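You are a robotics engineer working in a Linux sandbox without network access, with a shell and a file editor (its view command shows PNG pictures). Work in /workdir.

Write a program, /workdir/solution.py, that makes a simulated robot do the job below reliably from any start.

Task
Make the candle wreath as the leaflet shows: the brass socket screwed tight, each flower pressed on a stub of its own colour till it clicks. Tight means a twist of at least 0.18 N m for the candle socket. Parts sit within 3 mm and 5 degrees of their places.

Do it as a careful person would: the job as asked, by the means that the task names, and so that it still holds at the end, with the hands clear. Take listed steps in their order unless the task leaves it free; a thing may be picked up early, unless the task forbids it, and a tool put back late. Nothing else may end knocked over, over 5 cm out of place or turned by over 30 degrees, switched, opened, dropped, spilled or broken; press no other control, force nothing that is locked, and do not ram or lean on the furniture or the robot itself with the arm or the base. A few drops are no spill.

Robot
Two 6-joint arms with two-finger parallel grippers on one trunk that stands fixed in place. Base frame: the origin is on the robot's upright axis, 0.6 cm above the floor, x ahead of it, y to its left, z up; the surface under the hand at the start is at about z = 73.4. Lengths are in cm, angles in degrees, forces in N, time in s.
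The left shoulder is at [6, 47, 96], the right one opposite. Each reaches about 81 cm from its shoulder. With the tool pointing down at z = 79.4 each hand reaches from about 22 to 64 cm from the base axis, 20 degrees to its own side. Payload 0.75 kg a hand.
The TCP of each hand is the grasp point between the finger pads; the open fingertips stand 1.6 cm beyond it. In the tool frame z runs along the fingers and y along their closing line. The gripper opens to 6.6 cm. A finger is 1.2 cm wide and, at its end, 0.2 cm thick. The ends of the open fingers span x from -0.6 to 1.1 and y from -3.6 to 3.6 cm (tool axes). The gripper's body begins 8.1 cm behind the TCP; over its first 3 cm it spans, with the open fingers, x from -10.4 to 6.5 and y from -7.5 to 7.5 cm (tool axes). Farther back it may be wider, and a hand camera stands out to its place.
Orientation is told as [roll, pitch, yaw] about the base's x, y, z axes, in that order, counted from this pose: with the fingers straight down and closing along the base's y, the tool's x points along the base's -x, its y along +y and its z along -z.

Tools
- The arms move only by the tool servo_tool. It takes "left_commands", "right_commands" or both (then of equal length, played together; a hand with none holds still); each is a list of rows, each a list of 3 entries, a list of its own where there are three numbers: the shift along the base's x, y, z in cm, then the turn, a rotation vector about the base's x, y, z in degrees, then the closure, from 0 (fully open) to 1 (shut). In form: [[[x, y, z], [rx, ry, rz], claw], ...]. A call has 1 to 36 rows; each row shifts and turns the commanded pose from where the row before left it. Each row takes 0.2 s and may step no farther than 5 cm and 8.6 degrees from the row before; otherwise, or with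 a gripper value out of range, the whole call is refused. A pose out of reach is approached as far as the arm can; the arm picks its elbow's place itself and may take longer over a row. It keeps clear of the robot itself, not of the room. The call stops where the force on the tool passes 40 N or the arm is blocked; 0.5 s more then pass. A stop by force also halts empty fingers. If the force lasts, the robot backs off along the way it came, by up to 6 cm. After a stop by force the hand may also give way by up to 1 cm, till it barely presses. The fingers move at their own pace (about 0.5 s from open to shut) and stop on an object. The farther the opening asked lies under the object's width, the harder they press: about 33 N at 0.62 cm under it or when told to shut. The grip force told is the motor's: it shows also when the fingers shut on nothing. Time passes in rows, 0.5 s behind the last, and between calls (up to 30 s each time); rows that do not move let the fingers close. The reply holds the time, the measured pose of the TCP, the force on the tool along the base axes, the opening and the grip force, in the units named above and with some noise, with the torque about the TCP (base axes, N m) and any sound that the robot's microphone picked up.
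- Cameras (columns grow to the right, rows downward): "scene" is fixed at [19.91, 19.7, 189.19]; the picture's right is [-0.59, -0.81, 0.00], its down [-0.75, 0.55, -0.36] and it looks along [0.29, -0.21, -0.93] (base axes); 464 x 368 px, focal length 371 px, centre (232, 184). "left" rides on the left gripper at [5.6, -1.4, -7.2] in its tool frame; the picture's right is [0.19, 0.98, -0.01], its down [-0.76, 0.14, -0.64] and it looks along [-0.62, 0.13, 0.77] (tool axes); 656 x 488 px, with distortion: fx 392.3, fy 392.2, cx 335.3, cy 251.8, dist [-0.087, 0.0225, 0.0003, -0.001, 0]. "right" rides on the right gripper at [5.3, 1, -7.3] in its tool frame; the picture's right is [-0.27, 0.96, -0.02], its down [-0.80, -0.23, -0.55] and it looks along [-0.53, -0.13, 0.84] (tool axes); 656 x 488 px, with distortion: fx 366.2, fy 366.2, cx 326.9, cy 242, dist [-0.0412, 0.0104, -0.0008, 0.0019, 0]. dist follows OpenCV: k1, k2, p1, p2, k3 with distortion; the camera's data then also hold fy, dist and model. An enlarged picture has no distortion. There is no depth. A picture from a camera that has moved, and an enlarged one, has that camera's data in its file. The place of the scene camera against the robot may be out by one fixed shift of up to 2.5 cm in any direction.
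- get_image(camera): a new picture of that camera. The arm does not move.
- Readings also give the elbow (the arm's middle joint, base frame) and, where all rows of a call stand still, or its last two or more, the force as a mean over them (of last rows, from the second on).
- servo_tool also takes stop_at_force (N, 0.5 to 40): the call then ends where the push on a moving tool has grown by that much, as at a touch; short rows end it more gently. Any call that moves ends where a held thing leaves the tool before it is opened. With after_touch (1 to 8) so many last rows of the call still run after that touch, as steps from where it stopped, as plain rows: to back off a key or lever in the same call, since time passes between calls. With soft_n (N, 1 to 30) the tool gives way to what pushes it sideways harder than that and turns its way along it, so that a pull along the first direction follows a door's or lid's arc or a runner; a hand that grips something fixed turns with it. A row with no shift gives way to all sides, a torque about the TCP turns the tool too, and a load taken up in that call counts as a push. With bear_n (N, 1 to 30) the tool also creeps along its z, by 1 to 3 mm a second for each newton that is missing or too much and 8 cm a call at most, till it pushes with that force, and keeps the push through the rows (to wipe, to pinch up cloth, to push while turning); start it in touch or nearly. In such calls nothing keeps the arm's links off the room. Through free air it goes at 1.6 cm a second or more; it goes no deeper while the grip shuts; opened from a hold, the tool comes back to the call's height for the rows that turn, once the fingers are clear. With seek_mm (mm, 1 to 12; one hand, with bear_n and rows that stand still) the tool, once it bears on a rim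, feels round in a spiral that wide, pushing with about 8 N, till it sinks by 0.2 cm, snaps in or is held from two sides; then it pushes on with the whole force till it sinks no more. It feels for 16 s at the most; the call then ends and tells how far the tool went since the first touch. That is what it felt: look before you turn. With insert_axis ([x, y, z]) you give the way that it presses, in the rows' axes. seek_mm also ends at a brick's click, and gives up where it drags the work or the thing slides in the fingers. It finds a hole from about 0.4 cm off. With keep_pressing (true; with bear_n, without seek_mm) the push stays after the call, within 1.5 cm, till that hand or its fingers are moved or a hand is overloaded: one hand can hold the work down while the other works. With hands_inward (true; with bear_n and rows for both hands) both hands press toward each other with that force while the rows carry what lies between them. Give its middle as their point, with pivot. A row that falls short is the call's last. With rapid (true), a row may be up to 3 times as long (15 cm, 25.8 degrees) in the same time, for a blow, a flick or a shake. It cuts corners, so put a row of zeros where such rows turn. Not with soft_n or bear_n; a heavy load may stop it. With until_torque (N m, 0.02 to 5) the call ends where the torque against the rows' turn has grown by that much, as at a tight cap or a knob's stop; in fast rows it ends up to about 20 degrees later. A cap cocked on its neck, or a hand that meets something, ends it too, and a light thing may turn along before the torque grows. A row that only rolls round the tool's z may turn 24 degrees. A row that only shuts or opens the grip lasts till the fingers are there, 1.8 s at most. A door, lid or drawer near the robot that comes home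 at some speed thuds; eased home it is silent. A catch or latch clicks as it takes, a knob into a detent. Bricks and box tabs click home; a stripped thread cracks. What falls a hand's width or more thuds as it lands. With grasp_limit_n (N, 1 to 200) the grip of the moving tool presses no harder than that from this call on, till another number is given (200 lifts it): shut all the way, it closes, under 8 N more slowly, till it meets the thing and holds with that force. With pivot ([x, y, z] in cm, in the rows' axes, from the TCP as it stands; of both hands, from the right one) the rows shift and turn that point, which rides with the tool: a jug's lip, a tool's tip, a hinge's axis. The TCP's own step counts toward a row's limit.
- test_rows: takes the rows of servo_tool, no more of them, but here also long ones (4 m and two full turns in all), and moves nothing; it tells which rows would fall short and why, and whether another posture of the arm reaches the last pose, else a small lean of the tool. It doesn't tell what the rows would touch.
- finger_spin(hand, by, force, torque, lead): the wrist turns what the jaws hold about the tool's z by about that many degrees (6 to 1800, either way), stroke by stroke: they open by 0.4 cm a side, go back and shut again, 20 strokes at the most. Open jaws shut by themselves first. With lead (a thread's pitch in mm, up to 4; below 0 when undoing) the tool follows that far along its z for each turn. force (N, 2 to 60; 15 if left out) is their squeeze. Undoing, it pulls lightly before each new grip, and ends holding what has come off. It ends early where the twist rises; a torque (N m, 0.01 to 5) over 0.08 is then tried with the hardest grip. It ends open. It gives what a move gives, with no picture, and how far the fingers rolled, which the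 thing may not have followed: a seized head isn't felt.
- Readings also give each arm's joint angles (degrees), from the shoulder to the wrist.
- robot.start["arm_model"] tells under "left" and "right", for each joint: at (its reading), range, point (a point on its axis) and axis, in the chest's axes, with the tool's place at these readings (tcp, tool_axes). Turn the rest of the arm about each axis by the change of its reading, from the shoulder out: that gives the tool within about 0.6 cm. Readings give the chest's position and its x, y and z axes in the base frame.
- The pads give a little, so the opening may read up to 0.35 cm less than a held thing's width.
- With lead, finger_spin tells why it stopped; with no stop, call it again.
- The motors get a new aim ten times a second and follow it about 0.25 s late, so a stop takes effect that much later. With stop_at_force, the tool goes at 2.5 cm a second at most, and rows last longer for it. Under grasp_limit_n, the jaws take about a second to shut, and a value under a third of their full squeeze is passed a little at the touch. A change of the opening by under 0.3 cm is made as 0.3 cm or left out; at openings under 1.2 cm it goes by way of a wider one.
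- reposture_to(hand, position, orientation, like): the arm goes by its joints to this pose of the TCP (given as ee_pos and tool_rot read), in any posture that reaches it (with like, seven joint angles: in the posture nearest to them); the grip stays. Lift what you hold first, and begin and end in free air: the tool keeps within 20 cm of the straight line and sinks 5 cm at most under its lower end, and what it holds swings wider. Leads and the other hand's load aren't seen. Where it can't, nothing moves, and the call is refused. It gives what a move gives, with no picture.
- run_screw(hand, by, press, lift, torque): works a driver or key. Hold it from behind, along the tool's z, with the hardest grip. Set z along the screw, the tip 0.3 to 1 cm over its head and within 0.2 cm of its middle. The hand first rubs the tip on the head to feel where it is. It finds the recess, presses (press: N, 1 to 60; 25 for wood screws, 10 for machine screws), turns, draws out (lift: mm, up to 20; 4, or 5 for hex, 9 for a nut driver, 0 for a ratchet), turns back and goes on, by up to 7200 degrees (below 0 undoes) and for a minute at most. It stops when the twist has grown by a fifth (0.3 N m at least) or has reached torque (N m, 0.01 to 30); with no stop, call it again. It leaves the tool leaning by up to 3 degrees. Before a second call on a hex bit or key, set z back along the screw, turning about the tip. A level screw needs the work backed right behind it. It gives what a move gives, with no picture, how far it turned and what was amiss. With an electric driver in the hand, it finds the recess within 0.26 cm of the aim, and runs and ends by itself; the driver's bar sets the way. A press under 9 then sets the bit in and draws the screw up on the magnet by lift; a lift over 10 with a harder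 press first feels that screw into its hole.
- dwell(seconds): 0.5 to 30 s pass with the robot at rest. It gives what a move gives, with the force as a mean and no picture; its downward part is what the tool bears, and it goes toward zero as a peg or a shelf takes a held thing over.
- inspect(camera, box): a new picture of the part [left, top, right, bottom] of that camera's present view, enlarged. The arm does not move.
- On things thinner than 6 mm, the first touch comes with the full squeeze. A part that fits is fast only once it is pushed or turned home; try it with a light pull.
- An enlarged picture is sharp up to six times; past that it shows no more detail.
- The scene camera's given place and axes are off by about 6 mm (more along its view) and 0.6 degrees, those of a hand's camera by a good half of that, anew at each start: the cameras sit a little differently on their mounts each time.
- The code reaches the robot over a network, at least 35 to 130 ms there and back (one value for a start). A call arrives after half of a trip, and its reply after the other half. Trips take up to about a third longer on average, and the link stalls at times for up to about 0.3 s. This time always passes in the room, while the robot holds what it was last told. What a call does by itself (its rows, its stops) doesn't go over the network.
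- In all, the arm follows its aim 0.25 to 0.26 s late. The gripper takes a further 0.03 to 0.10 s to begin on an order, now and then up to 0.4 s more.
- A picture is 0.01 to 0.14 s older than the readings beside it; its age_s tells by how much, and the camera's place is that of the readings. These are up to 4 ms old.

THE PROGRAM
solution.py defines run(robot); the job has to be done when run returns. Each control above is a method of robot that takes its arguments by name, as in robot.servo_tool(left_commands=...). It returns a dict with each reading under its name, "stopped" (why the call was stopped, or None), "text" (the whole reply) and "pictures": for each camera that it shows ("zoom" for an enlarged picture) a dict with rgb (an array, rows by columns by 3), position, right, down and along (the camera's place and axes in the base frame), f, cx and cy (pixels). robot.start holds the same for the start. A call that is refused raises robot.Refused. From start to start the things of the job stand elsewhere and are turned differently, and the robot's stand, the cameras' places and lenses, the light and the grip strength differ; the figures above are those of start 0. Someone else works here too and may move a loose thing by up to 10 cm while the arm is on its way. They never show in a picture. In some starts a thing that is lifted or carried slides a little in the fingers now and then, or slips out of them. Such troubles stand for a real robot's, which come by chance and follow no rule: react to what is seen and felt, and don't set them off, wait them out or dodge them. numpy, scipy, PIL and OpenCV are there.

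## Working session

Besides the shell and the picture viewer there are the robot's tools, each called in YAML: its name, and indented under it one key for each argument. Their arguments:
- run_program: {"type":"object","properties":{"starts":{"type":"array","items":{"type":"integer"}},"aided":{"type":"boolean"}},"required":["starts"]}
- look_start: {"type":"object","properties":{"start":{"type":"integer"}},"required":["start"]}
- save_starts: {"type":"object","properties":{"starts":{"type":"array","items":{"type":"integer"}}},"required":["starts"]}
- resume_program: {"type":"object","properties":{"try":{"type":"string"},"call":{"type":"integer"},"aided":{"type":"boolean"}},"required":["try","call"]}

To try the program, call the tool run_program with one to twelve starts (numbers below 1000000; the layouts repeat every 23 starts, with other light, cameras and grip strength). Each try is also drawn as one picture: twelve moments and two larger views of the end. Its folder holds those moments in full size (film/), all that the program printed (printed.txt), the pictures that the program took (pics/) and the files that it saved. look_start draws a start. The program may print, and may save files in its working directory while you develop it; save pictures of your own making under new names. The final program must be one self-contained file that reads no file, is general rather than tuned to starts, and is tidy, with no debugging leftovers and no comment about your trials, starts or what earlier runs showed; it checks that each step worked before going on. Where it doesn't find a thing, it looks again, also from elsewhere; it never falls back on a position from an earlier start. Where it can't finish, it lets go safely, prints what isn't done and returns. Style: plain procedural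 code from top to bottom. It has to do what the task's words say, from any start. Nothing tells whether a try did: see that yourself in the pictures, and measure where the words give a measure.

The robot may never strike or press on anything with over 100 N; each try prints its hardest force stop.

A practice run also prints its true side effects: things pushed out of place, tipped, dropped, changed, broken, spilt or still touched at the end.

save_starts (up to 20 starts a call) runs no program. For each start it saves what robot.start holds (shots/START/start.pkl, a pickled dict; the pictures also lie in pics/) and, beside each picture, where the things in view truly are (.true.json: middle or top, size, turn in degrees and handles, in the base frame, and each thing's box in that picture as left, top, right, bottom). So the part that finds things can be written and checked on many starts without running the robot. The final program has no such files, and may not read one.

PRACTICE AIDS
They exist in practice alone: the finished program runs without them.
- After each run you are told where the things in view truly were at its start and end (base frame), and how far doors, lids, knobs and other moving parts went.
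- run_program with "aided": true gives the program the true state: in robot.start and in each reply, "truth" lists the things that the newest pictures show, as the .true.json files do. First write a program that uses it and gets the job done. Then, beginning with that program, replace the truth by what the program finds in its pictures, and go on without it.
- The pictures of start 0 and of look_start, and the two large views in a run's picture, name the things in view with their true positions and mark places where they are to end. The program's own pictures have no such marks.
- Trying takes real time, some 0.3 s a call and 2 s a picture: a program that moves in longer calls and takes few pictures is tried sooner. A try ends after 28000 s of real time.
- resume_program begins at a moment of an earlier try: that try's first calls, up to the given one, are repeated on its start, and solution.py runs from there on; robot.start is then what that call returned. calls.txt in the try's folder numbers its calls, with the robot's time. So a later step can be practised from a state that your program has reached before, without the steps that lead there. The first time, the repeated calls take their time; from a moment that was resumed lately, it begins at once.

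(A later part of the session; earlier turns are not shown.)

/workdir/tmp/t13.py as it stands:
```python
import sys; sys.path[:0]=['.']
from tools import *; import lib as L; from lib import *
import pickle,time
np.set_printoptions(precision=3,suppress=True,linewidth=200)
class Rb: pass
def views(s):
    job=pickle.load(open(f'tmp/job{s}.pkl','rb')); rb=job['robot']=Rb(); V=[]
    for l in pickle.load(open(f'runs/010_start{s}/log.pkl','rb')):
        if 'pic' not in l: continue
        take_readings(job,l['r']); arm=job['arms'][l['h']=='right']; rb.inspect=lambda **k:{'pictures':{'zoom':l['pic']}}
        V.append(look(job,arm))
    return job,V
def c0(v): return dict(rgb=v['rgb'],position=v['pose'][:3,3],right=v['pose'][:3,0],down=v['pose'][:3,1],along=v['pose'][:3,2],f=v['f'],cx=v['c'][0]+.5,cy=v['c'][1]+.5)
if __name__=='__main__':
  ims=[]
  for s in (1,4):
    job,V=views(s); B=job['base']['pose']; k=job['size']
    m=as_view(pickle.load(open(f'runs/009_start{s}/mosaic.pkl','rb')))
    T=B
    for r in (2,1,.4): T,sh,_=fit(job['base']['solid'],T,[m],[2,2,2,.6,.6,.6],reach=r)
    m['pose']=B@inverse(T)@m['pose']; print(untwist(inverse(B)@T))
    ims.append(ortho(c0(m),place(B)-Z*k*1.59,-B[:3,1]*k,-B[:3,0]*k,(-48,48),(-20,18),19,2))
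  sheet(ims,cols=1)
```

```bash
cd /workdir && cat src/80_fitting.py src/90_main.py exp/dev.py exp/trace.py exp/full.py ed.py build.py tv.sh pic.py show.py
```

```text
# ---------------------------------------------------------------- fitting parts on the base
# A step names a kind of part, its seat on the base, the height over that seat at which the two first meet
# ("entry"), the height from which the part comes ("lift") and where the base stands for it ("berth").

TIGHT = 0.18


def misfit(job, part, seat):
    """How far a part is off its seat sideways and upward, and by what angle."""
    off = inverse(job["base"]["pose"] @ seat) @ part["pose"] @ part["likes"]
    off = off[np.trace(off, axis1=1, axis2=2).argmax()]
    angle = angle_between(off[:3, 2], Z) if len(part["likes"]) > 2 else length(turn_vector(off))
    return length(off[:2, 3]), off[2, 3], angle


def entered(job, part, step):
    aside, height, angle = misfit(job, part, step["seat"])
    return aside < 0.3 and height < step["entry"] - 0.3 and angle < 10


def watch_step(job, step, height=0.0):
    """Both hands' views of a step's seat and of its part at a height over it."""
    model = job["kit"][step["kind"]]
    middle = middle_of(model, job["base"]["pose"] @ step["seat"])
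    return watch(job, middle + Z * (height / 2 - 1), max(6, model["radius"] + 1 + height / 2))


def enter(job, arm, step, seat):
    """Bring the load into its seat; draw back and aim anew where it catches."""
    part, entry = arm["load"], step["entry"]
    for attempt in range(8):
        if attempt or step["lift"] > entry + 3:
            move(job, arm, tool_for(arm, job["base"]["pose"] @ seat, entry + 1.3))
            measure_load(job, arm, watch_step(job, step, entry))
        pose = job["base"]["pose"] @ seat
        if gap(job, arm_hulls(arm, reach(arm, tool_for(arm, pose)), arm["width"]), obstacles(job, None, [part])) < -0.3:
            raise Trouble("the %s sits too deep in the fingers" % part["kind"])
        for height in (1.3, 0.8, 0.5, 0.3, 0.2, 0.15, 0.15)[attempt > 0:]:
            move(job, arm, tool_for(arm, pose, entry + height))
            if height < 0.4 and length((place(part["pose"]) - place(pose))[:2]) < 0.07:
                break
        lower(job, arm, pose, entry + 0.15, entry - 0.45, 0.3)
        measure_load(job, arm, watch_step(job, step, entry))
        if entered(job, part, step):
            return
        move(job, arm, shift(Z * 1.8) @ arm["tool"], learn=0)
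    move(job, arm, tool_for(arm, job["base"]["pose"] @ seat, step["lift"]))
    raise Trouble("the %s does not go in" % part["kind"])


def press_home(job, arm, step, seat):
    """Press the load down ever harder: a flower till it clicks, anything else till it is seen to be home."""
    part, pose = arm["load"], job["base"]["pose"] @ seat
    lower(job, arm, pose, height_over(part, pose), 0, 0.4)
    for force in range(4, 30, 4):
        if "snap" in job["heard"] or height_over(part, pose) < -0.6:
            return
        push(job, arm, tool_for(arm, pose, height_over(part, pose)), moved(arm["tool"], PAD), force)
        if "flower" not in part["kind"]:
            measure_load(job, arm, watch_step(job, step))
            if misfit(job, part, step["seat"])[1] < 0.12:
                return


def turn_socket(job, arm, angle, **options):
    """Turn the socket clockwise while pressing it down, which keeps the base from turning along."""
    pose = arm["load"]["pose"]
    goal = turn(-Z * angle, place(pose)) @ turn_onto(pose[:3, 2], Z, place(pose)) @ arm["tool"]
    return push(job, arm, goal, place(pose), 6, **options)


def holds_tight(job, arm):
    """Turn on in small steps and tell whether the twist passes the tight mark by a good margin."""
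    twists = []
    while len(twists) < 12 and arm["q"][5] < JOINTS_HIGH[5] - 4 and sum(each > TIGHT + 0.12 for each in twists) < 3:
        turn_socket(job, arm, 4)
        twists.append(arm["twist"])
    return sum(each > TIGHT + 0.06 for each in twists) >= 3


def screw_down(job, arm, step):
    """Turn the socket stroke by stroke till it is down on the ring and tight."""
    part = arm["load"]
    park(job, other(job, arm))
    for _ in range(14):
        free = turn_socket(job, arm, 0)
        while free and arm["q"][5] < 100:
            free = turn_socket(job, arm, min(90, 115 - arm["q"][5]), until_torque=0.15)
        tight = (not free or arm["twist"] > TIGHT) and holds_tight(job, arm)
        open_hand(job, arm, 4.6)
        refit(job, part, watch(job, place(part["pose"]), 9), [0.2, 0.2, 0.3, 1, 1, 3], reach=0.6)
        if tight and misfit(job, part, step["seat"])[1] < 0.15:
            step["tight"] = True
            return
        centre = place(job["base"]["pose"]) * [1, 1, 0] + Z * (part["pose"][2, 3] + 2.3 * job["size"] + PAD[2])
        q = reach(arm, shift(centre) @ FINGERS_DOWN)
        q[5] = -150
        for _ in range(2):
            glide(job, arm, [q], rest=1)
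        work_jaws(job, arm, 0)
        arm["load"], arm["grip"] = part, inverse(arm["tool"]) @ standing(centre * [1, 1, 0] + Z * part["pose"][2, 3])


def check(job, step):
    """Look whether a step's part sits right with the hands off it, and tell what is amiss."""
    part = step["part"]
    views = watch_step(job, step)
    if refit(job, part, views, [0.3] * 3 + [3] * 3).max() < 0.38:
        del step["part"], part["seat"]
        return "is not on its seat"
    part["seat"] = inverse(job["base"]["pose"]) @ part["pose"]
    aside, height, angle = misfit(job, part, step["seat"])
    if np.hypot(aside, height) > 0.28 or angle > 4.5:
        return "sits askew"
    if "flower" in step["kind"] and "snap" not in job["heard"]:
        return "has not clicked"
    if step["kind"] == "socket" and "tight" not in step:
        return "is not tight"
    return None


def seat_costs(job, kind):
    """What each grip costs at the seat. The socket is screwed along the wrist's axis; a flower's stem should be in view."""
    grips = job["kit"][kind]["grips"]
    if kind == "socket":
        return np.where((length(grips[:, :2, 3]) < 0.05) & (grips[:, 2, 2] < -0.999), 0, np.inf)
    if "flower" in kind:
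        return np.where(grips[:, 2, 0] < -0.35, 0, 8)
    return 0.0


def fit_part(job, step):
    """Bring a step's part to its seat, or take it anew where it is, and make it fast."""
    kind, part = step["kind"], step.get("part")
    extra = seat_costs(job, kind)
    if part and entered(job, part, step):
        carries = cheapest_chain(job, dict(part, lift=0), [], [(part["pose"], 0, 0)], extra, [part])[1]
        if not carries:
            raise Trouble("no hand gets at the %s" % kind)
        carry = dict(carries[0], goal=part["pose"])
        if not grasp(job, part, carry):
            raise Trouble("the %s has shifted" % kind)
    else:
        parts = [step.pop("part")] if part else [each for each in loose_parts(job) if each["kind"] == kind]
        if not parts:
            raise Trouble("no %s is in sight" % kind)
        carry = fetch(job, parts, [(job["base"]["pose"] @ step["seat"], step["lift"], 0)], extra)
        bring_over(job, carry["arm"], carry["goal"], step["lift"])
    arm, seat = carry["arm"], inverse(job["base"]["pose"]) @ carry["goal"]
    part, home = arm["load"], tool_for(arm, carry["goal"])
    hover = reach(arm, home @ shift(-Z * HOVER))
    arm["booked"] = [reach(arm, home), hover, raised(arm, hover)]
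    take_post(job, other(job, arm), moved(shift(Z * step["entry"]) @ carry["goal"], part["solid"]["skin"][::10]), part)
    arm["booked"] = []
    if "seat" not in part:
        job["heard"] = ""
        measure_load(job, arm, watch_step(job, step, step["lift"]))
        enter(job, arm, step, seat)
        step["part"] = part
        part.update(seat=seat, lift=step["lift"])
    if kind == "socket":
        screw_down(job, arm, step)
    else:
        press_home(job, arm, step, seat)
    if arm["load"]:
        open_hand(job, arm, carry["loose"])
    withdraw(job, arm)
    amiss = check(job, step)
    if amiss:
        raise Trouble("the %s %s" % (kind, amiss))


# ---------------------------------------------------------------- the job

ATTEMPTS = 6


def swept_by_base(job, thing, start, end):
    """How near the base's rim comes to a thing while it slides from one point to another."""
    points = (moved(thing["pose"], thing["solid"]["skin"][::3]) - start)[:, :2]
    way = (end - start)[:2]
    along = np.clip(points @ way / max(way @ way, 1e-9), 0, 1)
    return length(points - along[:, None] * way).min() - BASE_RADIUS * job["size"]


def choose_berth(job, inset):
    """A place for the base that a hand reaches from straight above, at least inset from the board's front edge."""
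    home, board = job["base"]["pose"], job["board"]["pose"]

    def cost(end):
        far = min(length((end - place(arm["mount"]))[:2]) for arm in job["arms"])
        overhang = STUB_CIRCLE * job["size"] - BOARD_HALF[0] * job["size"] - moved(inverse(board), end)[0]
        in_the_way = sum(swept_by_base(job, part, place(home), end) < 1 for part in loose_parts(job))
        return max(far - 55, 0) + 12 * max(far - 58, 0) + 4 * in_the_way + 5 * (overhang > 0) + length(end - place(home)) / 20

    ends = place(home) + grid(np.arange(0, (inset - BOARD_HALF[0]) * job["size"], -0.4), np.arange(-14, 14, 0.4)) @ board[:3, :3].T
    ends = [end for end in ends if swept_by_base(job, job["board"], place(home), end) > 0.6]
    return shift(min(ends, key=cost) - place(home)) @ home


def slide_base(job, berth):
    """Take the base by its slot and slide it over the board, once its way is clear."""
    base = job["base"]
    for _ in range(10):
        off = untwist(inverse(berth) @ base["pose"])
        if (length(off[:2]) < 0.9 and abs(off[5]) < 10) or any(part["kind"] == "bow" for part in fitted_parts(job)):
            return
        in_the_way = [part for part in loose_parts(job) if swept_by_base(job, part, place(base["pose"]), place(berth)) < 0.8]
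        carries = cheapest_chain(job, base, [], [(berth, 0, 0)], 0.0, fitted_parts(job))[1]
        if in_the_way:
            set_aside(job, in_the_way[0])
        elif not carries:
            make_room(job, base, [(berth, 0, 0)], 0.0, 0)
        elif grasp(job, base, carries[0]):
            arm = carries[0]["arm"]
            for _ in range(2):
                move(job, arm, tool_for(arm, berth), 0.4)
            put_base(job, standing([*base["pose"][:2, 3], berth[2, 3]], heading(base["pose"][:3, 0])))
            open_hand(job, arm, carries[0]["loose"])
            withdraw(job, arm)
            watch(job, moved(base["pose"], -X * STUB_CIRCLE), 9)
    raise Trouble("the base does not slide to its place")


def leaflet_steps(job):
    """The steps in the leaflet's order. Each stub's colour is read from the scene picture."""
    size, home = job["size"], job["base"]["pose"]
    job["berth"], steady = choose_berth(job, 3), choose_berth(job, STUB_CIRCLE)
    stubs = [toward(angle) * STUB_CIRCLE for angle in sorted(STUB_ANGLES, key=lambda angle: abs(wrapped(angle)))]
    shafts = moved(home, (np.array(stubs)[:, None] + np.outer(np.arange(1, 3.3, 0.2), Z)) * size)
    pinkness = (likeness(job["mosaic"], shafts, "pink") - likeness(job["mosaic"], shafts, "yellow")).mean(1)
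    rows = [("ring", np.eye(4), STUD_TOP, 3.2, job["berth"]),
            ("socket", shift(Z * RING_FLOOR), STUD_TOP - RING_FLOOR, 3.0, job["berth"])]
    rows += [("arc", standing(toward(angle) * STUB_CIRCLE, angle), STUB_SHOULDER, 4.8, steady) for angle in (45, -45, 135, -135)]
    for kind, pink in (("pink flower", True), ("yellow flower", False)):
        rows += [(kind, shift(stub + Z * STUB_SHOULDER), STUB_TOP - STUB_SHOULDER, 3.0, steady)
                 for stub, hue in zip(stubs, pinkness) if (hue > np.median(pinkness)) == pink]
    rows += [("bow", standing(-X * SLOT_OUT + Z * (SLOT_TOP - 1.09), 90), 1.09, 3.0, home),
             ("candle", shift(Z * (RING_FLOOR + SOCKET_FLOOR)), 1.82, 3.6, home),
             ("chimney", shift(Z * RING_FLOOR), 1.09, 11.5, home)]
    return [{"kind": kind, "seat": shift(place(seat) * (size - 1)) @ seat, "entry": entry * size, "lift": lift, "berth": berth}
            for kind, seat, entry, lift, berth in rows]


def do_step(job, step):
    """Carry out a step. After any trouble, let go, look the whole table over and try again."""
    for _ in range(ATTEMPTS):
        try:
            slide_base(job, step["berth"])
            return fit_part(job, step)
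        except Trouble as trouble:
            print("Trying again:", trouble)
        clear_hands(job)
        survey(job, scene_mosaic(job))
    raise Trouble("the %s could not be fitted" % step["kind"])


def run(robot):
    job, steps = new_job(robot), [{"kind": "whole wreath"}]
    try:
        survey(job, begin(job))
        steps = leaflet_steps(job)
        while steps:
            do_step(job, steps[0])
            steps.pop(0)
        clear_hands(job)
        print("The wreath is done.")
    except (Trouble, robot.Refused) as trouble:
        print("Stopped: %s. Not done: %s." % (trouble, ", ".join(step["kind"] for step in steps)))
import pickle,time,os,traceback,builtins
np.set_printoptions(precision=2,suppress=True,linewidth=200)
LOG=[]; T0=time.time(); TRACE=open('trace.txt','w',buffering=1)
def tr(*a): builtins.print(*a,file=TRACE)
def print(*a): builtins.print(*a); tr(*a)
class Counted:
    def __init__(s,r,n=0): s.r=r; s.n=n; s.start=r.start; s.Refused=r.Refused
    def __getattr__(s,k):
        def f(**a):
            if time.time()-T0>LIMIT: raise KeyboardInterrupt
            s.n+=1; r=getattr(s.r,k)(**a)
            for l in r['text'].split('\n'):
                if (k not in('inspect','get_image') or l.startswith('heard')) and not l.startswith(('t:','left_','right_','chest','left joints','right joints','truth','stops so far')): tr('      #%d'%s.n,l[:200])
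            return r
        return f
def checkpoint(job,name):
    pickle.dump((dict(job,robot=None),job['robot'].n),open(name+'.pkl','wb')); tr('CHECKPOINT',name,job['robot'].n,'t',job['reply']['t'])
def restore(robot,path):
    job,n=pickle.load(open(path,'rb')); job['robot']=Counted(robot,n)
    if 'left_ee_pos' in robot.start: take_readings(job,robot.start)
    job['kit']=kit(job['size'])
    for p in job['things'][3:]: p.update(job['kit'][p['kind']],pose=p['pose'])
    return job
def note(label,view,*things):
    LOG.append((label,dict(view,rgb=cv2.imencode('.jpg',view['rgb'],[1,96])[1]),[(t['kind'],t['pose'].copy()) for t in things]))
def dump(job): pickle.dump((job['size'],LOG),open('log.pkl','wb'))
LIMIT=20000
def dev_run(robot,path=None,count=99,tries=3):
    job=restore(robot,path) if path else new_job(Counted(robot))
    try:
        if not path:
            survey(job,begin(job)); job['steps']=leaflet_steps(job)
            print('size %.3f found %d'%(job['size'],len(loose_parts(job))),'calls',job['robot'].n,'%.0fs cpu %.0f'%(time.time()-T0,time.process_time()))
        steps=job['steps']; globals()['ATTEMPTS']=tries; out=[]
        while steps and count:
            count-=1; checkpoint(job,'s%d'%(17-len(steps))); n=job['robot'].n; st=steps[0]; tr('STEP',st['kind'])
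            try:
                do_step(job,st); tr('RESULT',st['kind'],np.array(misfit(job,st['part'],st['seat']))); out.append('%s%d'%(st['kind'][:2],job['robot'].n-n))
            except Trouble as e: print('FAILED',17-len(steps),e)
            steps.pop(0)
        checkpoint(job,'s%d'%(17-len(steps))); clear_hands(job); print(' '.join(out))
    except BaseException: print(traceback.format_exc()[-700:])
    finally: dump(job); print('calls',job['robot'].n,'%.0fs cpu %.0f'%(time.time()-T0,time.process_time()))
def traced():
    G=globals(); _move,_refit,_push,_watch,_jaws=move,refit,push,watch,work_jaws
    def tmove(job,arm,goal,step=1.0,learn=0.7):
        z=arm['tool'][2,3]; r=_move(job,arm,goal,step,learn); tr('      move%s z%.2f'%(' ' if learn else '*',goal[2,3]),moved(arm['tool'],PAD)-moved(goal,PAD),turn_vector(arm['tool']@inverse(goal)).round(1),arm['force'].round(1)); return r
    def trefit(job,part,views,spread,frame=None,reach=0.5,**k):
        P=part['pose']; sh=_refit(job,part,views,spread,frame,reach,**k); fr=shift(place(P)) if frame is None else frame
        tr('    fit[%d]'%len(LOG),part['kind'],untwist(inverse(fr)@part['pose']@inverse(P)@fr),sh,'at',moved(inverse(job['base']['pose']),place(part['pose'])),'tilt %.1f'%angle_between(part['pose'][:3,2],Z),'w',[a['width'] for a in job['arms'] if a['load']])
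        for v in views:
            if id(v['rgb'])==SEEN.get('ids',{}).get(id(v['rgb']),(0,))[0]: LOG[SEEN['ids'][id(v['rgb'])][1]][2][0]=(part['kind'],part['pose'].copy())
            else:
                SEEN['ids']=dict(list(SEEN.get('ids',{}).items())[-3:]); SEEN['ids'][id(v['rgb'])]=(id(v['rgb']),len(LOG),v['rgb']); note('#%d'%job['robot'].n,v,part,job['base'])
        return sh
    def tpush(job,arm,goal,point,force,**o):
        r=_push(job,arm,goal,point,force,**o); tr('      push',force,'z%.2f'%arm['tool'][2,3],place(arm['tool'])-place(goal),turn_vector(arm['tool']@inverse(goal)).round(1),arm['force'].round(1),'q5 %.0f tw %.2f'%(arm['q'][5],arm['twist'])); return r
    def twatch(job,*a,**k):
        B=job['base']['pose']; V=_watch(job,*a,**k); tr('    base',untwist(inverse(B)@job['base']['pose'])[[0,1,5]],[moved(v['pose']@inverse(x['tool']@x['eye']),a[0])-a[0] for v,x in zip(V,[x for x in job['arms'] if at_work(x)])]); return V
    def named(name):
        f=G[name]
        def g(job,*a,**k):
            tr('  #%d %s'%(job['robot'].n,name),*[x.get('hand') or x.get('kind') or '%s wide %.1f'%(x['arm']['hand'],x['wide']) for x in a if isinstance(x,dict) and 'rgb' not in x]); r=f(job,*a,**k)
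            if name in('grasp','bring_over','take_post'): arm=a[1]['arm'] if name=='grasp' else a[0]; tr('    q',arm['q'].round(0),'lean %.0f w %.2f'%(angle_between(arm['tool'][:3,2],-Z),arm['width']),r)
            return r
        G[name]=g
    for name in 'grasp put_down bring_over take_post enter press_home screw_down check draw_nearer survey unload set_aside open_hand'.split(): named(name)
    G.update(move=tmove,refit=trefit,push=tpush,watch=twatch)
SEEN={}
traced()
LIMIT=3600
def run(robot): dev_run(robot,tries=2)
def sub(f,a,b):
    import glob
    f=glob.glob('/workdir/src/%s*'%f)[0] if f[0].isdigit() else f
    s=open(f).read(); assert s.count(a)==1,(f,a,s.count(a)); open(f,'w').write(s.replace(a,b))
def redef(f,name,new):
    import glob,re
    f=glob.glob('/workdir/src/%s*'%f)[0] if f[0].isdigit() else f
    s=open(f).read(); m=re.search(r'^def %s\(.*?\n(?=\n\n|\Z)'%name,s,re.S|re.M); assert m,(f,name)
    open(f,'w').write(s[:m.start()]+new.strip('\n')+'\n'+s[m.end():] if new else s[:m.start()]+s[m.end()+2:])
import glob,sys
txt=''.join(open(f).read() for f in sorted(glob.glob('/workdir/src/*.py')))
open('/workdir/lib.py','w').write(txt)
if len(sys.argv)>1:
    open('/workdir/solution.py','w').write(txt.rstrip('\n')+'\n'+''.join('\n\n'+open(f).read() for f in sys.argv[1:] if f!='final'))
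#!/bin/bash
# tv.sh RUN STEP [all]: trace of one step
awk -v a="CHECKPOINT s$2 " -v b="CHECKPOINT s$(($2+1)) " 'index($0,b)==1{f=0} index($0,a)==1{f=1} f' /workdir/runs/$1/trace.txt | grep -v "stops so far" | if [ -z "$3" ]; then grep -v "^      move"; else cat; fi | tr -s ' ' | sed 's/\[ /[/g; s/ \]/]/g; s/\([[ -]\)0\.\([0-9]\)/\1.\2/g; s/array(//g; s/[),]//g; s/ w \[\]//'
# pic.py RUN cols call... : pictures by call number
import sys,glob,os
from tools import *
run=sys.argv[1]
calls=[int(l.split()[0]) for l in open(f'runs/{run}/calls.txt') if 'inspect' in l]
fs=sorted(glob.glob(f'runs/{run}/pics/*zoom.png'),key=lambda f:int(os.path.basename(f).split('_')[0]))
if len(calls)!=len(fs): print('calls',len(calls),'files',len(fs))
m=dict(zip(calls[::-1],fs[::-1])); want=[c for c in eval('np.r_[%s]'%','.join(sys.argv[3:])) if c in m]; ims=[]
for c in want:
    im=np.array(Image.open(m[c]).convert('RGB')); im=np.ascontiguousarray(im[::-1,::-1]) if im.shape[1]>600 else im; cv2.putText(im,str(c),(20,40),0,1.2,(255,255,255),2); ims.append(im)
cols=int(sys.argv[2]); sheet(ims,cols=cols,w=min(656,1560//cols),label=False)
import sys; sys.path[:0]=['.','tmp']
from t13 import *
def logof(run):
    k,LOG=pickle.load(open(f'runs/{run}/log.pkl','rb'))
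    for l in LOG: l[1]['rgb']=cv2.imdecode(l[1]['rgb'],1)
    return k,LOG
if __name__=='__main__':
    k,LOG=logof(sys.argv[1]); K=kit(k); K['base']={'solid':scaled(base_solid(),k)}
    idx=eval('np.r_[%s]'%sys.argv[2]) if len(sys.argv)>2 else range(len(LOG)); ims=[]
    cols=int(sys.argv[3]) if len(sys.argv)>3 else 5
    for i in idx:
        lab,v,th=LOG[i]; im=draw(L,v,[(K[a]['solid'],b,(0,255,255) if a!='base' else (255,0,0)) for a,b in th],flip=True)
        cv2.putText(im,'%d %s'%(i,lab),(20,30),0,1,(255,255,255),2); ims.append(im)
    sheet(ims,cols=cols,w=min(656,1650//cols),label=False)
```

```bash
cd /workdir && grep -n "Trying again\|FAILED\|CHECKPOINT\|RESULT" runs/024_start4/trace.txt | cut -c1-120; echo; grep -n "Trying again\|FAILED\|CHECKPOINT\|RESULT" runs/024_start10/trace.txt | cut -c1-120; cat tmp/t34.py; cat tools.py | head -60; grep -n "def draw" -A22 tmp/t13.py
```

```text
4:CHECKPOINT s0 65 t 109.2
83:RESULT ring [ 0.04 -0.01  1.46]
84:CHECKPOINT s1 137 t 240.6
111:Trying again: the socket is not where it was
175:Trying again: the base is not where it was
179:FAILED 1 the socket could not be fitted
180:CHECKPOINT s2 256 t 396.8
229:RESULT arc [0.13 0.08 0.44]
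230:CHECKPOINT s3 296 t 453.3
334:RESULT arc [0.06 0.07 0.32]
335:CHECKPOINT s4 384 t 553.2
401:RESULT arc [0.03 0.09 0.65]
402:CHECKPOINT s5 441 t 631.5
491:RESULT arc [0.04 0.06 1.39]
492:CHECKPOINT s6 533 t 755.7
533:RESULT pink flower [ 0.1  -0.01  1.26]
534:CHECKPOINT s7 566 t 809.5
601:Trying again: the base is not where it was
642:Trying again: the base is not where it was
658:FAILED 7 the pink flower could not be fitted
659:CHECKPOINT s8 704 t 970.5
698:RESULT pink flower [0.04 0.03 0.76]
699:CHECKPOINT s9 734 t 1008.9
703:Trying again: the pink flower is not where it was
750:RESULT pink flower [0.03 0.04 0.41]
751:CHECKPOINT s10 790 t 1074.4
791:Trying again: the yellow flower sits askew
809:Trying again: the base is not where it was
819:FAILED 10 the right arm is held up
820:CHECKPOINT s11 857 t 1160.9
825:Trying again: the yellow flower is not where it was
833:FAILED 11 the yellow flower is not seen in the fingers
834:CHECKPOINT s12 861 t 1166.8
839:Trying again: the yellow flower is not where it was
847:FAILED 12 the yellow flower is not seen in the fingers
848:CHECKPOINT s13 865 t 1172.7
856:Trying again: the yellow flower is not where it was
865:FAILED 13 the yellow flower is not seen in the fingers
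866:CHECKPOINT s14 872 t 1191.9
876:Trying again: the yellow flower is not where it was
884:FAILED 14 the yellow flower is not seen in the fingers
885:CHECKPOINT s15 878 t 1200.3
948:Trying again: the base is not where it was
1037:Trying again: the base is not where it was
1076:FAILED 15 the candle could not be fitted
1077:CHECKPOINT s16 1041 t 1447.6
1110:Trying again: the base is not where it was
1180:Trying again: the base is not where it was
1219:FAILED 16 the chimney could not be fitted
1220:CHECKPOINT s17 1177 t 1670.1

4:CHECKPOINT s0 67 t 110.3
61:RESULT ring [0.03 0.02 0.57]
62:CHECKPOINT s1 116 t 212.4
179:RESULT socket [ 0.03 -0.07  0.25]
180:CHECKPOINT s2 244 t 465.5
240:RESULT arc [0.03 0.08 0.5 ]
241:CHECKPOINT s3 293 t 523.4
303:RESULT arc [0.08 0.08 1.06]
304:CHECKPOINT s4 345 t 591.1
366:RESULT arc [0.01 0.1  0.8 ]
367:CHECKPOINT s5 396 t 657.1
376:Trying again: the fingers have missed the base
387:Trying again: the fingers have missed the base
391:FAILED 5 the arc could not be fitted
392:CHECKPOINT s6 453 t 719.2
401:Trying again: the fingers have missed the base
412:Trying again: the fingers have missed the base
416:FAILED 6 the pink flower could not be fitted
417:CHECKPOINT s7 509 t 786.4
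426:Trying again: the fingers have missed the base
437:Trying again: the fingers have missed the base
441:FAILED 7 the pink flower could not be fitted
442:CHECKPOINT s8 565 t 852.4
451:Trying again: the fingers have missed the base
462:Trying again: the fingers have missed the base
466:FAILED 8 the pink flower could not be fitted
467:CHECKPOINT s9 621 t 918.0
476:Trying again: the fingers have missed the base
487:Trying again: the fingers have missed the base
491:FAILED 9 the pink flower could not be fitted
492:CHECKPOINT s10 677 t 985.4
501:Trying again: the fingers have missed the base
512:Trying again: the fingers have missed the base
516:FAILED 10 the yellow flower could not be fitted
517:CHECKPOINT s11 733 t 1051.2
526:Trying again: the fingers have missed the base
537:Trying again: the fingers have missed the base
541:FAILED 11 the yellow flower could not be fitted
542:CHECKPOINT s12 789 t 1118.2
551:Trying again: the fingers have missed the base
562:Trying again: the fingers have missed the base
566:FAILED 12 the yellow flower could not be fitted
567:CHECKPOINT s13 845 t 1185.5
576:Trying again: the fingers have missed the base
587:Trying again: the fingers have missed the base
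591:FAILED 13 the yellow flower could not be fitted
592:CHECKPOINT s14 901 t 1251.7
601:Trying again: the fingers have missed the base
612:Trying again: the fingers have missed the base
616:FAILED 14 the bow could not be fitted
617:CHECKPOINT s15 957 t 1322.1
626:Trying again: the fingers have missed the base
637:Trying again: the fingers have missed the base
641:FAILED 15 the candle could not be fitted
642:CHECKPOINT s16 1013 t 1392.2
651:Trying again: the fingers have missed the base
662:Trying again: the fingers have missed the base
666:FAILED 16 the chimney could not be fitted
667:CHECKPOINT s17 1069 t 1460.8
import sys; sys.path[:0]=['.','tmp']
from show import *
import collections
R=collections.defaultdict(list); rng=np.random.default_rng(0)
for run in sys.argv[1:]:
    k,LOG=logof(run); K=kit(k)
    for i,(lab,v,th) in enumerate(LOG):
        kd,P=th[0]
        if v['rgb'].shape[1]>700 or (run.endswith('10') and i>78): continue
        S=K[kd]['solid']; o=[]
        for det in (7,12):
            c=close_up(v,moved(P,S['skin']),3,det); o+=list(sweep(c,S,P,np.array([[0,0,0],1.5*toward(rng.uniform(0,360))])))
        R[kd].append(o+[i])
for kd,r in R.items():
    r=np.array(r); print(kd,len(r),'true7',np.percentile(r[:,0],[0,10,50]),'true12',np.percentile(r[:,2],[0,10,50]),'off',np.percentile(r[:,1],[50,100]),np.percentile(r[:,3],[50,100]),r[np.argsort(r[:,0])[:8]][:,[4,0]].round(2).tolist())
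import glob,sys,numpy as np
from PIL import Image,ImageDraw
def sheet(fs,out='tmp/a.png',cols=3,w=None,label=True):
    ims=[Image.open(f).convert('RGB') if isinstance(f,str) else Image.fromarray(f) for f in fs]
    w=w or max(i.width for i in ims)
    ims=[i.resize((w,int(i.height*w/i.width)),Image.LANCZOS) if i.width!=w else i for i in ims]
    h=max(i.height for i in ims); cols=min(cols,len(ims))
    W=Image.new('RGB',(w*cols,h*((len(ims)+cols-1)//cols)))
    for k,i in enumerate(ims):
        if label: ImageDraw.Draw(i).text((2,2),fs[k].split('/')[-1] if isinstance(fs[k],str) else str(k),fill=(255,255,0))
        W.paste(i,(w*(k%cols),h*(k//cols)))
    W.save(out)
if __name__=='__main__':
    sheet(sys.argv[3:],cols=int(sys.argv[1]),w=int(sys.argv[2]))
import json,cv2
def load(f):
    c=json.load(open(f[:-4]+'.json')); c={k:(np.array(v) if isinstance(v,list) else v) for k,v in c.items()}
    c['rgb']=np.array(Image.open(f).convert('RGB')); return c
def proj0(c,P):
    P=np.asarray(P,float); d=P-c['position']; z=d@c['along']; x=d@c['right']/z; y=d@c['down']/z
    if 'dist' in c:
        k1,k2,p1,p2,k3=c['dist']; r=x*x+y*y; g=1+k1*r+k2*r*r+k3*r**3
        x,y=x*g+2*p1*x*y+p2*(r+2*x*x),y*g+p1*(r+2*y*y)+2*p2*x*y
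    return np.stack([c['f']*x+c['cx'],c.get('fy',c['f'])*y+c['cy']],-1)
def ortho(c,o,u,v,ur,vr,s=30,grid=1,gamma=1):
    a=np.arange(ur[0],ur[1],1/s); b=np.arange(vr[0],vr[1],1/s)
    P=np.array(o)+a[None,:,None]*np.array(u)+b[:,None,None]*np.array(v)
    m=(proj0(c,P)-.5).astype(np.float32); im=cv2.remap(c['rgb'],m[...,0],m[...,1],cv2.INTER_CUBIC)
    im=((im/255.)**gamma*255).astype(np.uint8)
    if grid:
        for i in np.arange(np.ceil(ur[0]),ur[1],grid):
            cv2.putText(im,'%g'%i,(int((i-ur[0])*s)-4,10),0,.35,(255,0,0))
            for j in np.arange(np.ceil(vr[0]),vr[1],grid): cv2.circle(im,(int(round((i-ur[0])*s)),int(round((j-vr[0])*s))),1,(255,0,0),-1)
        for j in np.arange(np.ceil(vr[0]),vr[1],grid): cv2.putText(im,'%g'%j,(0,int((j-vr[0])*s)+4),0,.35,(255,0,0))
    return im
def draw(L,view,items,margin=None,size=None,flip=False):
    """items: (solid,pose[,colour]); crop round them if margin"""
    v=view; im=v['rgb']; lo=np.zeros(2); k=1
    if margin is not None:
        P=np.concatenate([L.moved(i[1],i[0]['skin']) for i in items]); px=L.project(v,P); m=margin*v['f']/L.length(P.mean(0)-L.place(v['pose']))
        c=(px.min(0)+px.max(0))/2; r=(px.max(0)-px.min(0)).max()/2+m; r=min(r,600); lo=c-r; k=(size or 400)/(2*r)
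        im=cv2.warpAffine(im,np.array([[k,0,-lo[0]*k],[0,k,-lo[1]*k]]),(size or 400,)*2,flags=cv2.INTER_CUBIC)
    im=im.copy()
    for it in items:
        p,n,w=L.outline(it[0],it[1],v)
        for u in (L.project(v,p)-lo)*k: cv2.circle(im,(int(u[0]*16),int(u[1]*16)),14,it[2] if len(it)>2 else (0,255,255),-1,cv2.LINE_AA,4)
    return np.ascontiguousarray(im[::-1,::-1]) if flip else im
def outline_idx(L,solid,pose,view):
    eye = L.moved(L.inverse(pose), L.place(view["pose"]))
    look = L.unit(eye - solid["edge"])
    one, two = (look * solid["one"]).sum(1), (look * solid["two"]).sum(1)
    i = np.flatnonzero((one * two < 0) | (solid["sharp"] & (one > 0.08) & (two > 0.08)))
    i = i[L.in_picture(view, L.project(view, L.moved(pose, solid["edge"][i])))]
    i = i[~L.hidden(eye, solid["edge"][i] + 0.02 * L.unit(solid["one"][i] + solid["two"][i]), solid["faces"])]
    i = i[~L.hidden(L.place(view["pose"]), L.moved(pose, solid["edge"][i]), view["screens"])]
    return i
def shapefit(L,fn,G,free,obs,reach=.15,detail=60,its=3,prior=.3,spread=[2,2,2,5,5,5],quiet=False):
    """obs: list of [views, pose]; joint refinement of shape and poses"""
    G={k:v+(1e-3*np.sin(i*1.7+1) if k in free else 0) for i,(k,v) in enumerate(G.items())}; m=len(free)
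    for it in range(its):
```

```bash
cd /workdir && ./tv.sh 024_start10 1 | sed -n '12,200p' | cut -c1-150; echo ======; ./tv.sh 024_start4 1 | sed -n '22,200p' | cut -c1-150
```

```text
 q [28. 68. 33. 61. 80. -53.] lean 60 w 6.59 None
 base [.05 .01 .07] [[0.  .01 -.06] [0.  .01 -.03]]
 fit[18] socket [.02 0. .05 -.06 -.19 -.51] [.71 .64] at [-.29 -.35 2.97] tilt .4 w [2.98]
 fit[20] socket [-0. 0. 0. .03 -0. .02] [.71 .64] at [-.29 -.35 2.97] tilt .4 w [2.98]
 #131 enter left socket
 base [0. .02 -.03] [[0.  .01 -.08] [0.  .02 -.03]]
 fit[20] socket [-0. -0. .02 -.14 -.27 -.03] [.7 .58] at [.01 -.02 .67] tilt .6 w [2.98]
 fit[22] socket [0. 0. -0. -.01 0. .05] [.7 .59] at [.01 -.01 .67] tilt .6 w [2.98]
 #143 screw_down left socket
 push 6 z80.49 [-.02 0. -.01] [0. -.2 0.] [-6.9 5.3 6.5] q5 -11 tw .03
 push 6 z80.46 [-.07 -.06 -.03] [-.2 .3 .3] [-6.6 5.1 7.1] q5 79 tw .09
 push 6 z80.45 [-.01 -.01 -.01] [.1 .3 .3] [1.5 -1.6 9.6] q5 114 tw .03
 #147 open_hand left
 base [-.07 -.08 -.38] [[-0.  -.02 -.07]]
 fit[22] socket [-.07 -.03 .4 -.19 .12 -5.4] [.71] at [-.07 -.03 .61] tilt .2
 push 6 z80.44 [.02 0. -.02] [-0. -0. 0.] [5. -4.3 12.9] q5 -150 tw .02
 push 6 z80.38 [-.23 -.23 -.06] [-0. .3 -.1] [-2.6 .8 15.] q5 -60 tw .02
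 push 6 z80.33 [-.13 .26 -.05] [.5 .9 .3] [-3.8 2.9 16.4] q5 30 tw .07
 push 6 z80.29 [.25 .15 -.04] [.3 -.1 .5] [-.6 1.2 10.] q5 114 tw .07
 #157 open_hand left
 base [-.27 -.03 .64] [[-.02 -.01 -.07]]
 fit[23] socket [-.02 -.03 .3 -.06 .47 -.74] [.7] at [-.02 -.03 .52] tilt .5
 push 6 z80.39 [.03 -.01 -.04] [.2 .1 .1] [-.1 .2 10.] q5 -151 tw .02
 push 6 z80.35 [.03 .1 -.04] [-0. .3 .7] [-6.4 5.4 9.1] q5 -61 tw .04
 push 6 z80.32 [.1 -.04 -.02] [.3 .3 .4] [.8 -.2 5.7] q5 29 tw .05
 push 6 z80.28 [-.02 -.13 -.04] [.4 .1 .5] [-4. 2.9 6.2] q5 114 tw .07
 #167 open_hand left
 base [-.03 -.01 .06] [[-.02 -.05 -.19]]
 fit[24] socket [-0. -.06 .1 -.77 .62 6.13] [.71] at [-0. -.06 .31] tilt 1.0
 push 6 z79.93 [.04 .04 -.05] [-.3 -.2 -.2] [3.4 -2.9 9.1] q5 -150 tw -.04
 push 6 z79.85 [-.03 .1 -.08] [.1 .3 .8] [5. -4. 10.8] q5 -61 tw .02
 push 6 z79.85 [.05 .17 0.] [.2 .6 .5] [9.8 -8.1 .6] q5 29 tw .04
 push 6 z79.79 [0. -.08 -.06] [.3 .5 .9] [5.1 -4.9 12.2] q5 114 tw .07
 #177 open_hand left
 base [-.19 .25 -1.75] [[-.03 -.05 -.17]]
 fit[25] socket [.01 -.03 .05 -.62 .39 -8.54] [.62] at [.01 -.03 .26] tilt .7
 push 6 z80.27 [.01 .02 0.] [-.1 .2 -.1] [-3.4 3.4 9.2] q5 -150 tw -.01
 push 6 z80.26 [-.07 -.02 -.01] [-.2 .5 .5] [-5.4 3.6 7.8] q5 -60 tw .04
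 push 6 z80.23 [.02 .04 -.04] [.4 .3 .1] [.1 .1 10.9] q5 29 tw .03
 push 6 z80.20 [.08 0. -.02] [.2 .2 .4] [5.1 -3.6 12.2] q5 115 tw .01
 #187 open_hand left
 base [-.15 -.05 .13] [[-.04 -.04 -.11]]
 fit[26] socket [-.01 -.02 .01 -.31 .43 -8.14] [.68] at [-.01 -.02 .22] tilt .5
 push 6 z80.08 [.09 -.03 -.05] [-.1 -0. .3] [5.2 -3.5 12.] q5 -151 tw .03
 push 6 z80.02 [-.01 .15 -.06] [.1 .6 .5] [-8.8 7.1 11.2] q5 -61 tw .00
 push 6 z79.99 [.18 -0. -.04] [.5 .7 .6] [-3.8 2.9 6.5] q5 29 tw .04
 push 6 z79.99 [-.02 -.07 0.] [.7 .1 .4] [8.8 -7.4 3.2] q5 114 tw .07
 #197 open_hand left
 base [-.11 .17 .98] [[-.02 -.02 -.04]]
 fit[27] socket [.01 -.01 -0. -.13 .11 -1.95] [.72] at [.01 -.01 .21] tilt .2
 push 6 z80.02 [.01 .02 -.02] [-.3 -.3 0.] [7.7 -6.3 10.8] q5 -150 tw .02
 push 6 z79.97 [-.12 .08 -.05] [-.2 .4 .2] [-4.8 3.9 6.8] q5 -60 tw .01
 push 6 z79.96 [.1 .11 -.01] [.2 .2 .5] [-.3 .2 4.7] q5 29 tw .11
 #207 stopped in row 4 (left hand: the torque grew by the amount asked; the commanded pose is now the measured one
 push 6 z79.92 [-.1 .32 -.04] [.8 -.1 64.4] [-.7 1.1 2.] q5 51 tw -.32
 push 6 z79.73 [.04 .07 -.18] [0. .1 2.3] [-2.5 2.4 13.] q5 53 tw -.01
 push 6 z79.67 [-.01 .05 -.06] [0. .2 3.] [-5.6 4.5 12.3] q5 54 tw .07
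 push 6 z79.64 [.01 .02 -.04] [.2 -0. 3.3] [-2.2 1.2 13.6] q5 54 tw .09
 push 6 z79.62 [.03 .02 -.02] [.1 .1 3.1] [-3.2 2.2 13.6] q5 55 tw .07
 push 6 z79.61 [.01 0. -.01] [0. .2 3.3] [1.6 -1.3 13.2] q5 56 tw .11
 push 6 z79.54 [.03 .02 -.06] [.2 -.1 2.7] [3.5 -2.5 13.4] q5 57 tw .02
 push 6 z79.52 [-0. .01 -.02] [-0. -0. 3.3] [1.6 -1.3 12.5] q5 58 tw .07
 push 6 z79.51 [-.01 .01 -.01] [-0. .1 3.6] [-5.2 5. 12.4] q5 59 tw .18
 push 6 z79.51 [-0. .01 -0.] [-0. .1 3.7] [-5.6 4.5 13.3] q5 59 tw .18
 push 6 z79.51 [.01 -.01 -0.] [-0. 0. 3.9] [-.2 0. 12.2] q5 59 tw .21
 push 6 z79.51 [-.01 .01 -0.] [-0. 0. 4.] [-4.7 3.9 12.1] q5 59 tw .19
 push 6 z79.51 [-.01 0. -0.] [-0. 0. 3.8] [-2.6 1.8 11.5] q5 59 tw .23
 #219 open_hand left
 base [-.02 -.04 .04] [[.01 -.05 -.07]]
 fit[28] socket [.03 -.04 -.06 -.23 -.22 6.95] [.65] at [.03 -.04 .15] tilt .3
 push 6 z79.90 [-0. 0. -.01] [-0. -.2 0.] [-6.2 4.9 6.8] q5 -152 tw -.04
 #227 stopped in row 3 (left hand: the torque grew by the amount asked; the commanded pose is now the measured one
 push 6 z79.86 [-.12 .05 -.04] [.3 .2 87.2] [2.7 -1.9 -.2] q5 -149 tw -.24
 push 6 z79.80 [.02 .01 -.06] [.2 .1 3.1] [4.8 -4.6 11.6] q5 -148 tw .17
 push 6 z79.73 [.03 -0. -.07] [.1 0. 2.9] [4.3 -4.9 13.6] q5 -147 tw .19
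 push 6 z79.72 [-.01 -.01 -.01] [.1 0. 3.6] [-3.9 2. 10.8] q5 -146 tw .29
 push 6 z79.70 [.01 -.01 -.02] [0. -.1 3.6] [3.1 -3.5 14.8] q5 -146 tw .28
 push 6 z79.70 [-.01 -0. -0.] [-0. -.1 3.8] [-.2 -1.4 13.2] q5 -146 tw .29
 push 6 z79.70 [-.01 -0. -0.] [-0. -.1 4.] [-3.1 1.4 13.] q5 -146 tw .33
 push 6 z79.70 [-.01 -0. -0.] [-0. -.1 3.9] [-3.2 1.7 12.8] q5 -146 tw .28
 push 6 z79.70 [-.01 -0. -0.] [-0. -.1 3.9] [-2.8 1.7 13.1] q5 -145 tw .29
 push 6 z79.70 [-.01 -0. -0.] [-0. -.1 4.] [-3.1 1.7 12.4] q5 -145 tw .34
 push 6 z79.70 [-.01 -0. -0.] [-0. -0. 3.7] [-3. 1.7 12.1] q5 -145 tw .24
 push 6 z79.70 [-.01 -0. -0.] [-0. -0. 3.8] [1. -1.9 11.] q5 -145 tw .26
 push 6 z79.69 [-.01 -0. -.01] [-0. -0. 3.8] [1. -2.5 10.8] q5 -145 tw .28
 #239 open_hand left
 base [-.05 .16 -.44] [[-0.  0.  -.01]]
 fit[29] socket [-.01 .04 -.06 -.23 .15 2.42] [.64] at [-.01 .04 .15] tilt .3
 #243 check socket
 base [.02 -.04 -.03] [[0.  -0.  .02]]
 fit[30] socket [0. .03 -.07 -.25 .02 2.78] [.63] at [0. .03 .15] tilt .3
RESULT socket [.03 -.07 .25]
======
 fit[25] socket [.11 .01 -.06 -.11 .28 1.71] [.89] at [-28.33 16.96 -2.5] tilt .3
 fit[26] socket [0. -0. .05 -.01 -0. .15] [.85 .84] at [-28.33 16.96 -2.45] tilt .3
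 q [-67. 37. 91. -9. 55. -61.] lean 8 w 2.89 True
 fit[27] socket [-.04 .02 -.02 -.19 -.01 .26] [.8] at [-28.45 17.11 .34] tilt .5 w [2.89]
 fit[28] socket [-0. 0. 0. -.01 .01 -.02] [.8] at [-28.45 17.11 .34] tilt .5 w [2.89]
 #188 put_down left
 #188 bring_over left
 q [-62. 46. 66. -1. 75. -3.] lean 8 w 2.89 None
 fit[28] socket [.01 -.01 -0. .07 -.14 .01] [.81] at [-20.46 15.15 .37] tilt .3 w [2.89]
 fit[29] socket [-0. 0. 0. -0. 0. 0.] [.82] at [-20.46 15.15 .37] tilt .3 w [2.89]
 #194 open_hand left
 #197 grasp socket right wide 4.9
 fit[29] socket [.03 .04 -.06 -.19 .11 -.06] [.85] at [-20.6 15.03 -2.49] tilt .2
 fit[30] socket [0. .01 .05 .17 -.08 -.04] [.75 .76] at [-20.59 15.04 -2.43] tilt .1
 q [65. 50. 65. 0. 65. 5.] lean 0 w 2.89 True
 fit[31] socket [-.04 -.01 .02 .15 .1 .17] [.77] at [-20.64 14.71 -.09] tilt .7 w [2.89]
 fit[32] socket [0. 0. 0. -0. -.02 .1] [.77] at [-20.64 14.71 -.09] tilt .6 w [2.89]
 #208 bring_over right
 q [38. 48. 58. 0. 74. 8.] lean 1 w 2.89 None
 #209 take_post left socket
 q [-56. 23. 93. 17. 29. 32.] lean 37 w 4.86 None
 base [.05 -.02 .11] [[.03 -.02 -.03] [-.02 -.03 -.11]]
 fit[32] socket [.08 -0. .04 .28 -.3 .6] [.78 .71] at [.23 -.05 3.52] tilt .8 w [2.89]
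 fit[34] socket [0. 0. 0. -0. -0. .08] [.78 .71] at [.23 -.05 3.52] tilt .8 w [2.89]
 #212 enter right socket
 base [-.01 0. -.03] [[.03 -.03 -.02] [-.05 -.05 -.13]]
 fit[34] socket [.03 -0. .02 .07 -.01 -.15] [.69 .7] at [0. .01 1.02] tilt .1 w [2.89]
 fit[36] socket [-0. -0. 0. 0. 0. -.02] [.69 .7] at [0. .01 1.02] tilt .1 w [2.89]
 #220 screw_down right socket
 push 6 z81.17 [-.12 -.11 -.39] [-.2 .1 .1] [-.4 .4 5.1] q5 7 tw -.01
 push 6 z81.15 [.01 .11 -.02] [-.1 0. .3] [3.2 3. 11.9] q5 97 tw .06
 push 6 z81.14 [.01 .02 -.01] [-.2 -0. .2] [.9 .4 10.2] q5 115 tw .03
 #224 open_hand right
 base [-.07 -.08 .02] [[0.  -.03 -.15]]
 fit[36] socket [-0. -.06 .31 -.08 -.32 2.78] [.66] at [-0. -.06 .52] tilt .3
 push 6 z81.04 [-.02 0. -.02] [-.1 -.3 0.] [-1.5 -1.8 8.5] q5 -150 tw .00
 push 6 z81.01 [-.04 .04 -.02] [-.3 0. .1] [-1. -.4 8.4] q5 -60 tw .01
 push 6 z80.96 [.04 .04 -.06] [-.2 .4 .3] [1. .8 11.3] q5 29 tw .09
 push 6 z80.93 [.07 -.02 -.03] [.2 .2 .5] [1.8 1.5 11.6] q5 114 tw .10
 #234 open_hand right
Trying again: the base is not where it was
 #237 open_hand right
 #256 survey
 fit[37] base [-.07 .03 -0. -0. 0. .2] [.81] at [0. 0. 0.] tilt .0
FAILED 1 the socket could not be fitted
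```

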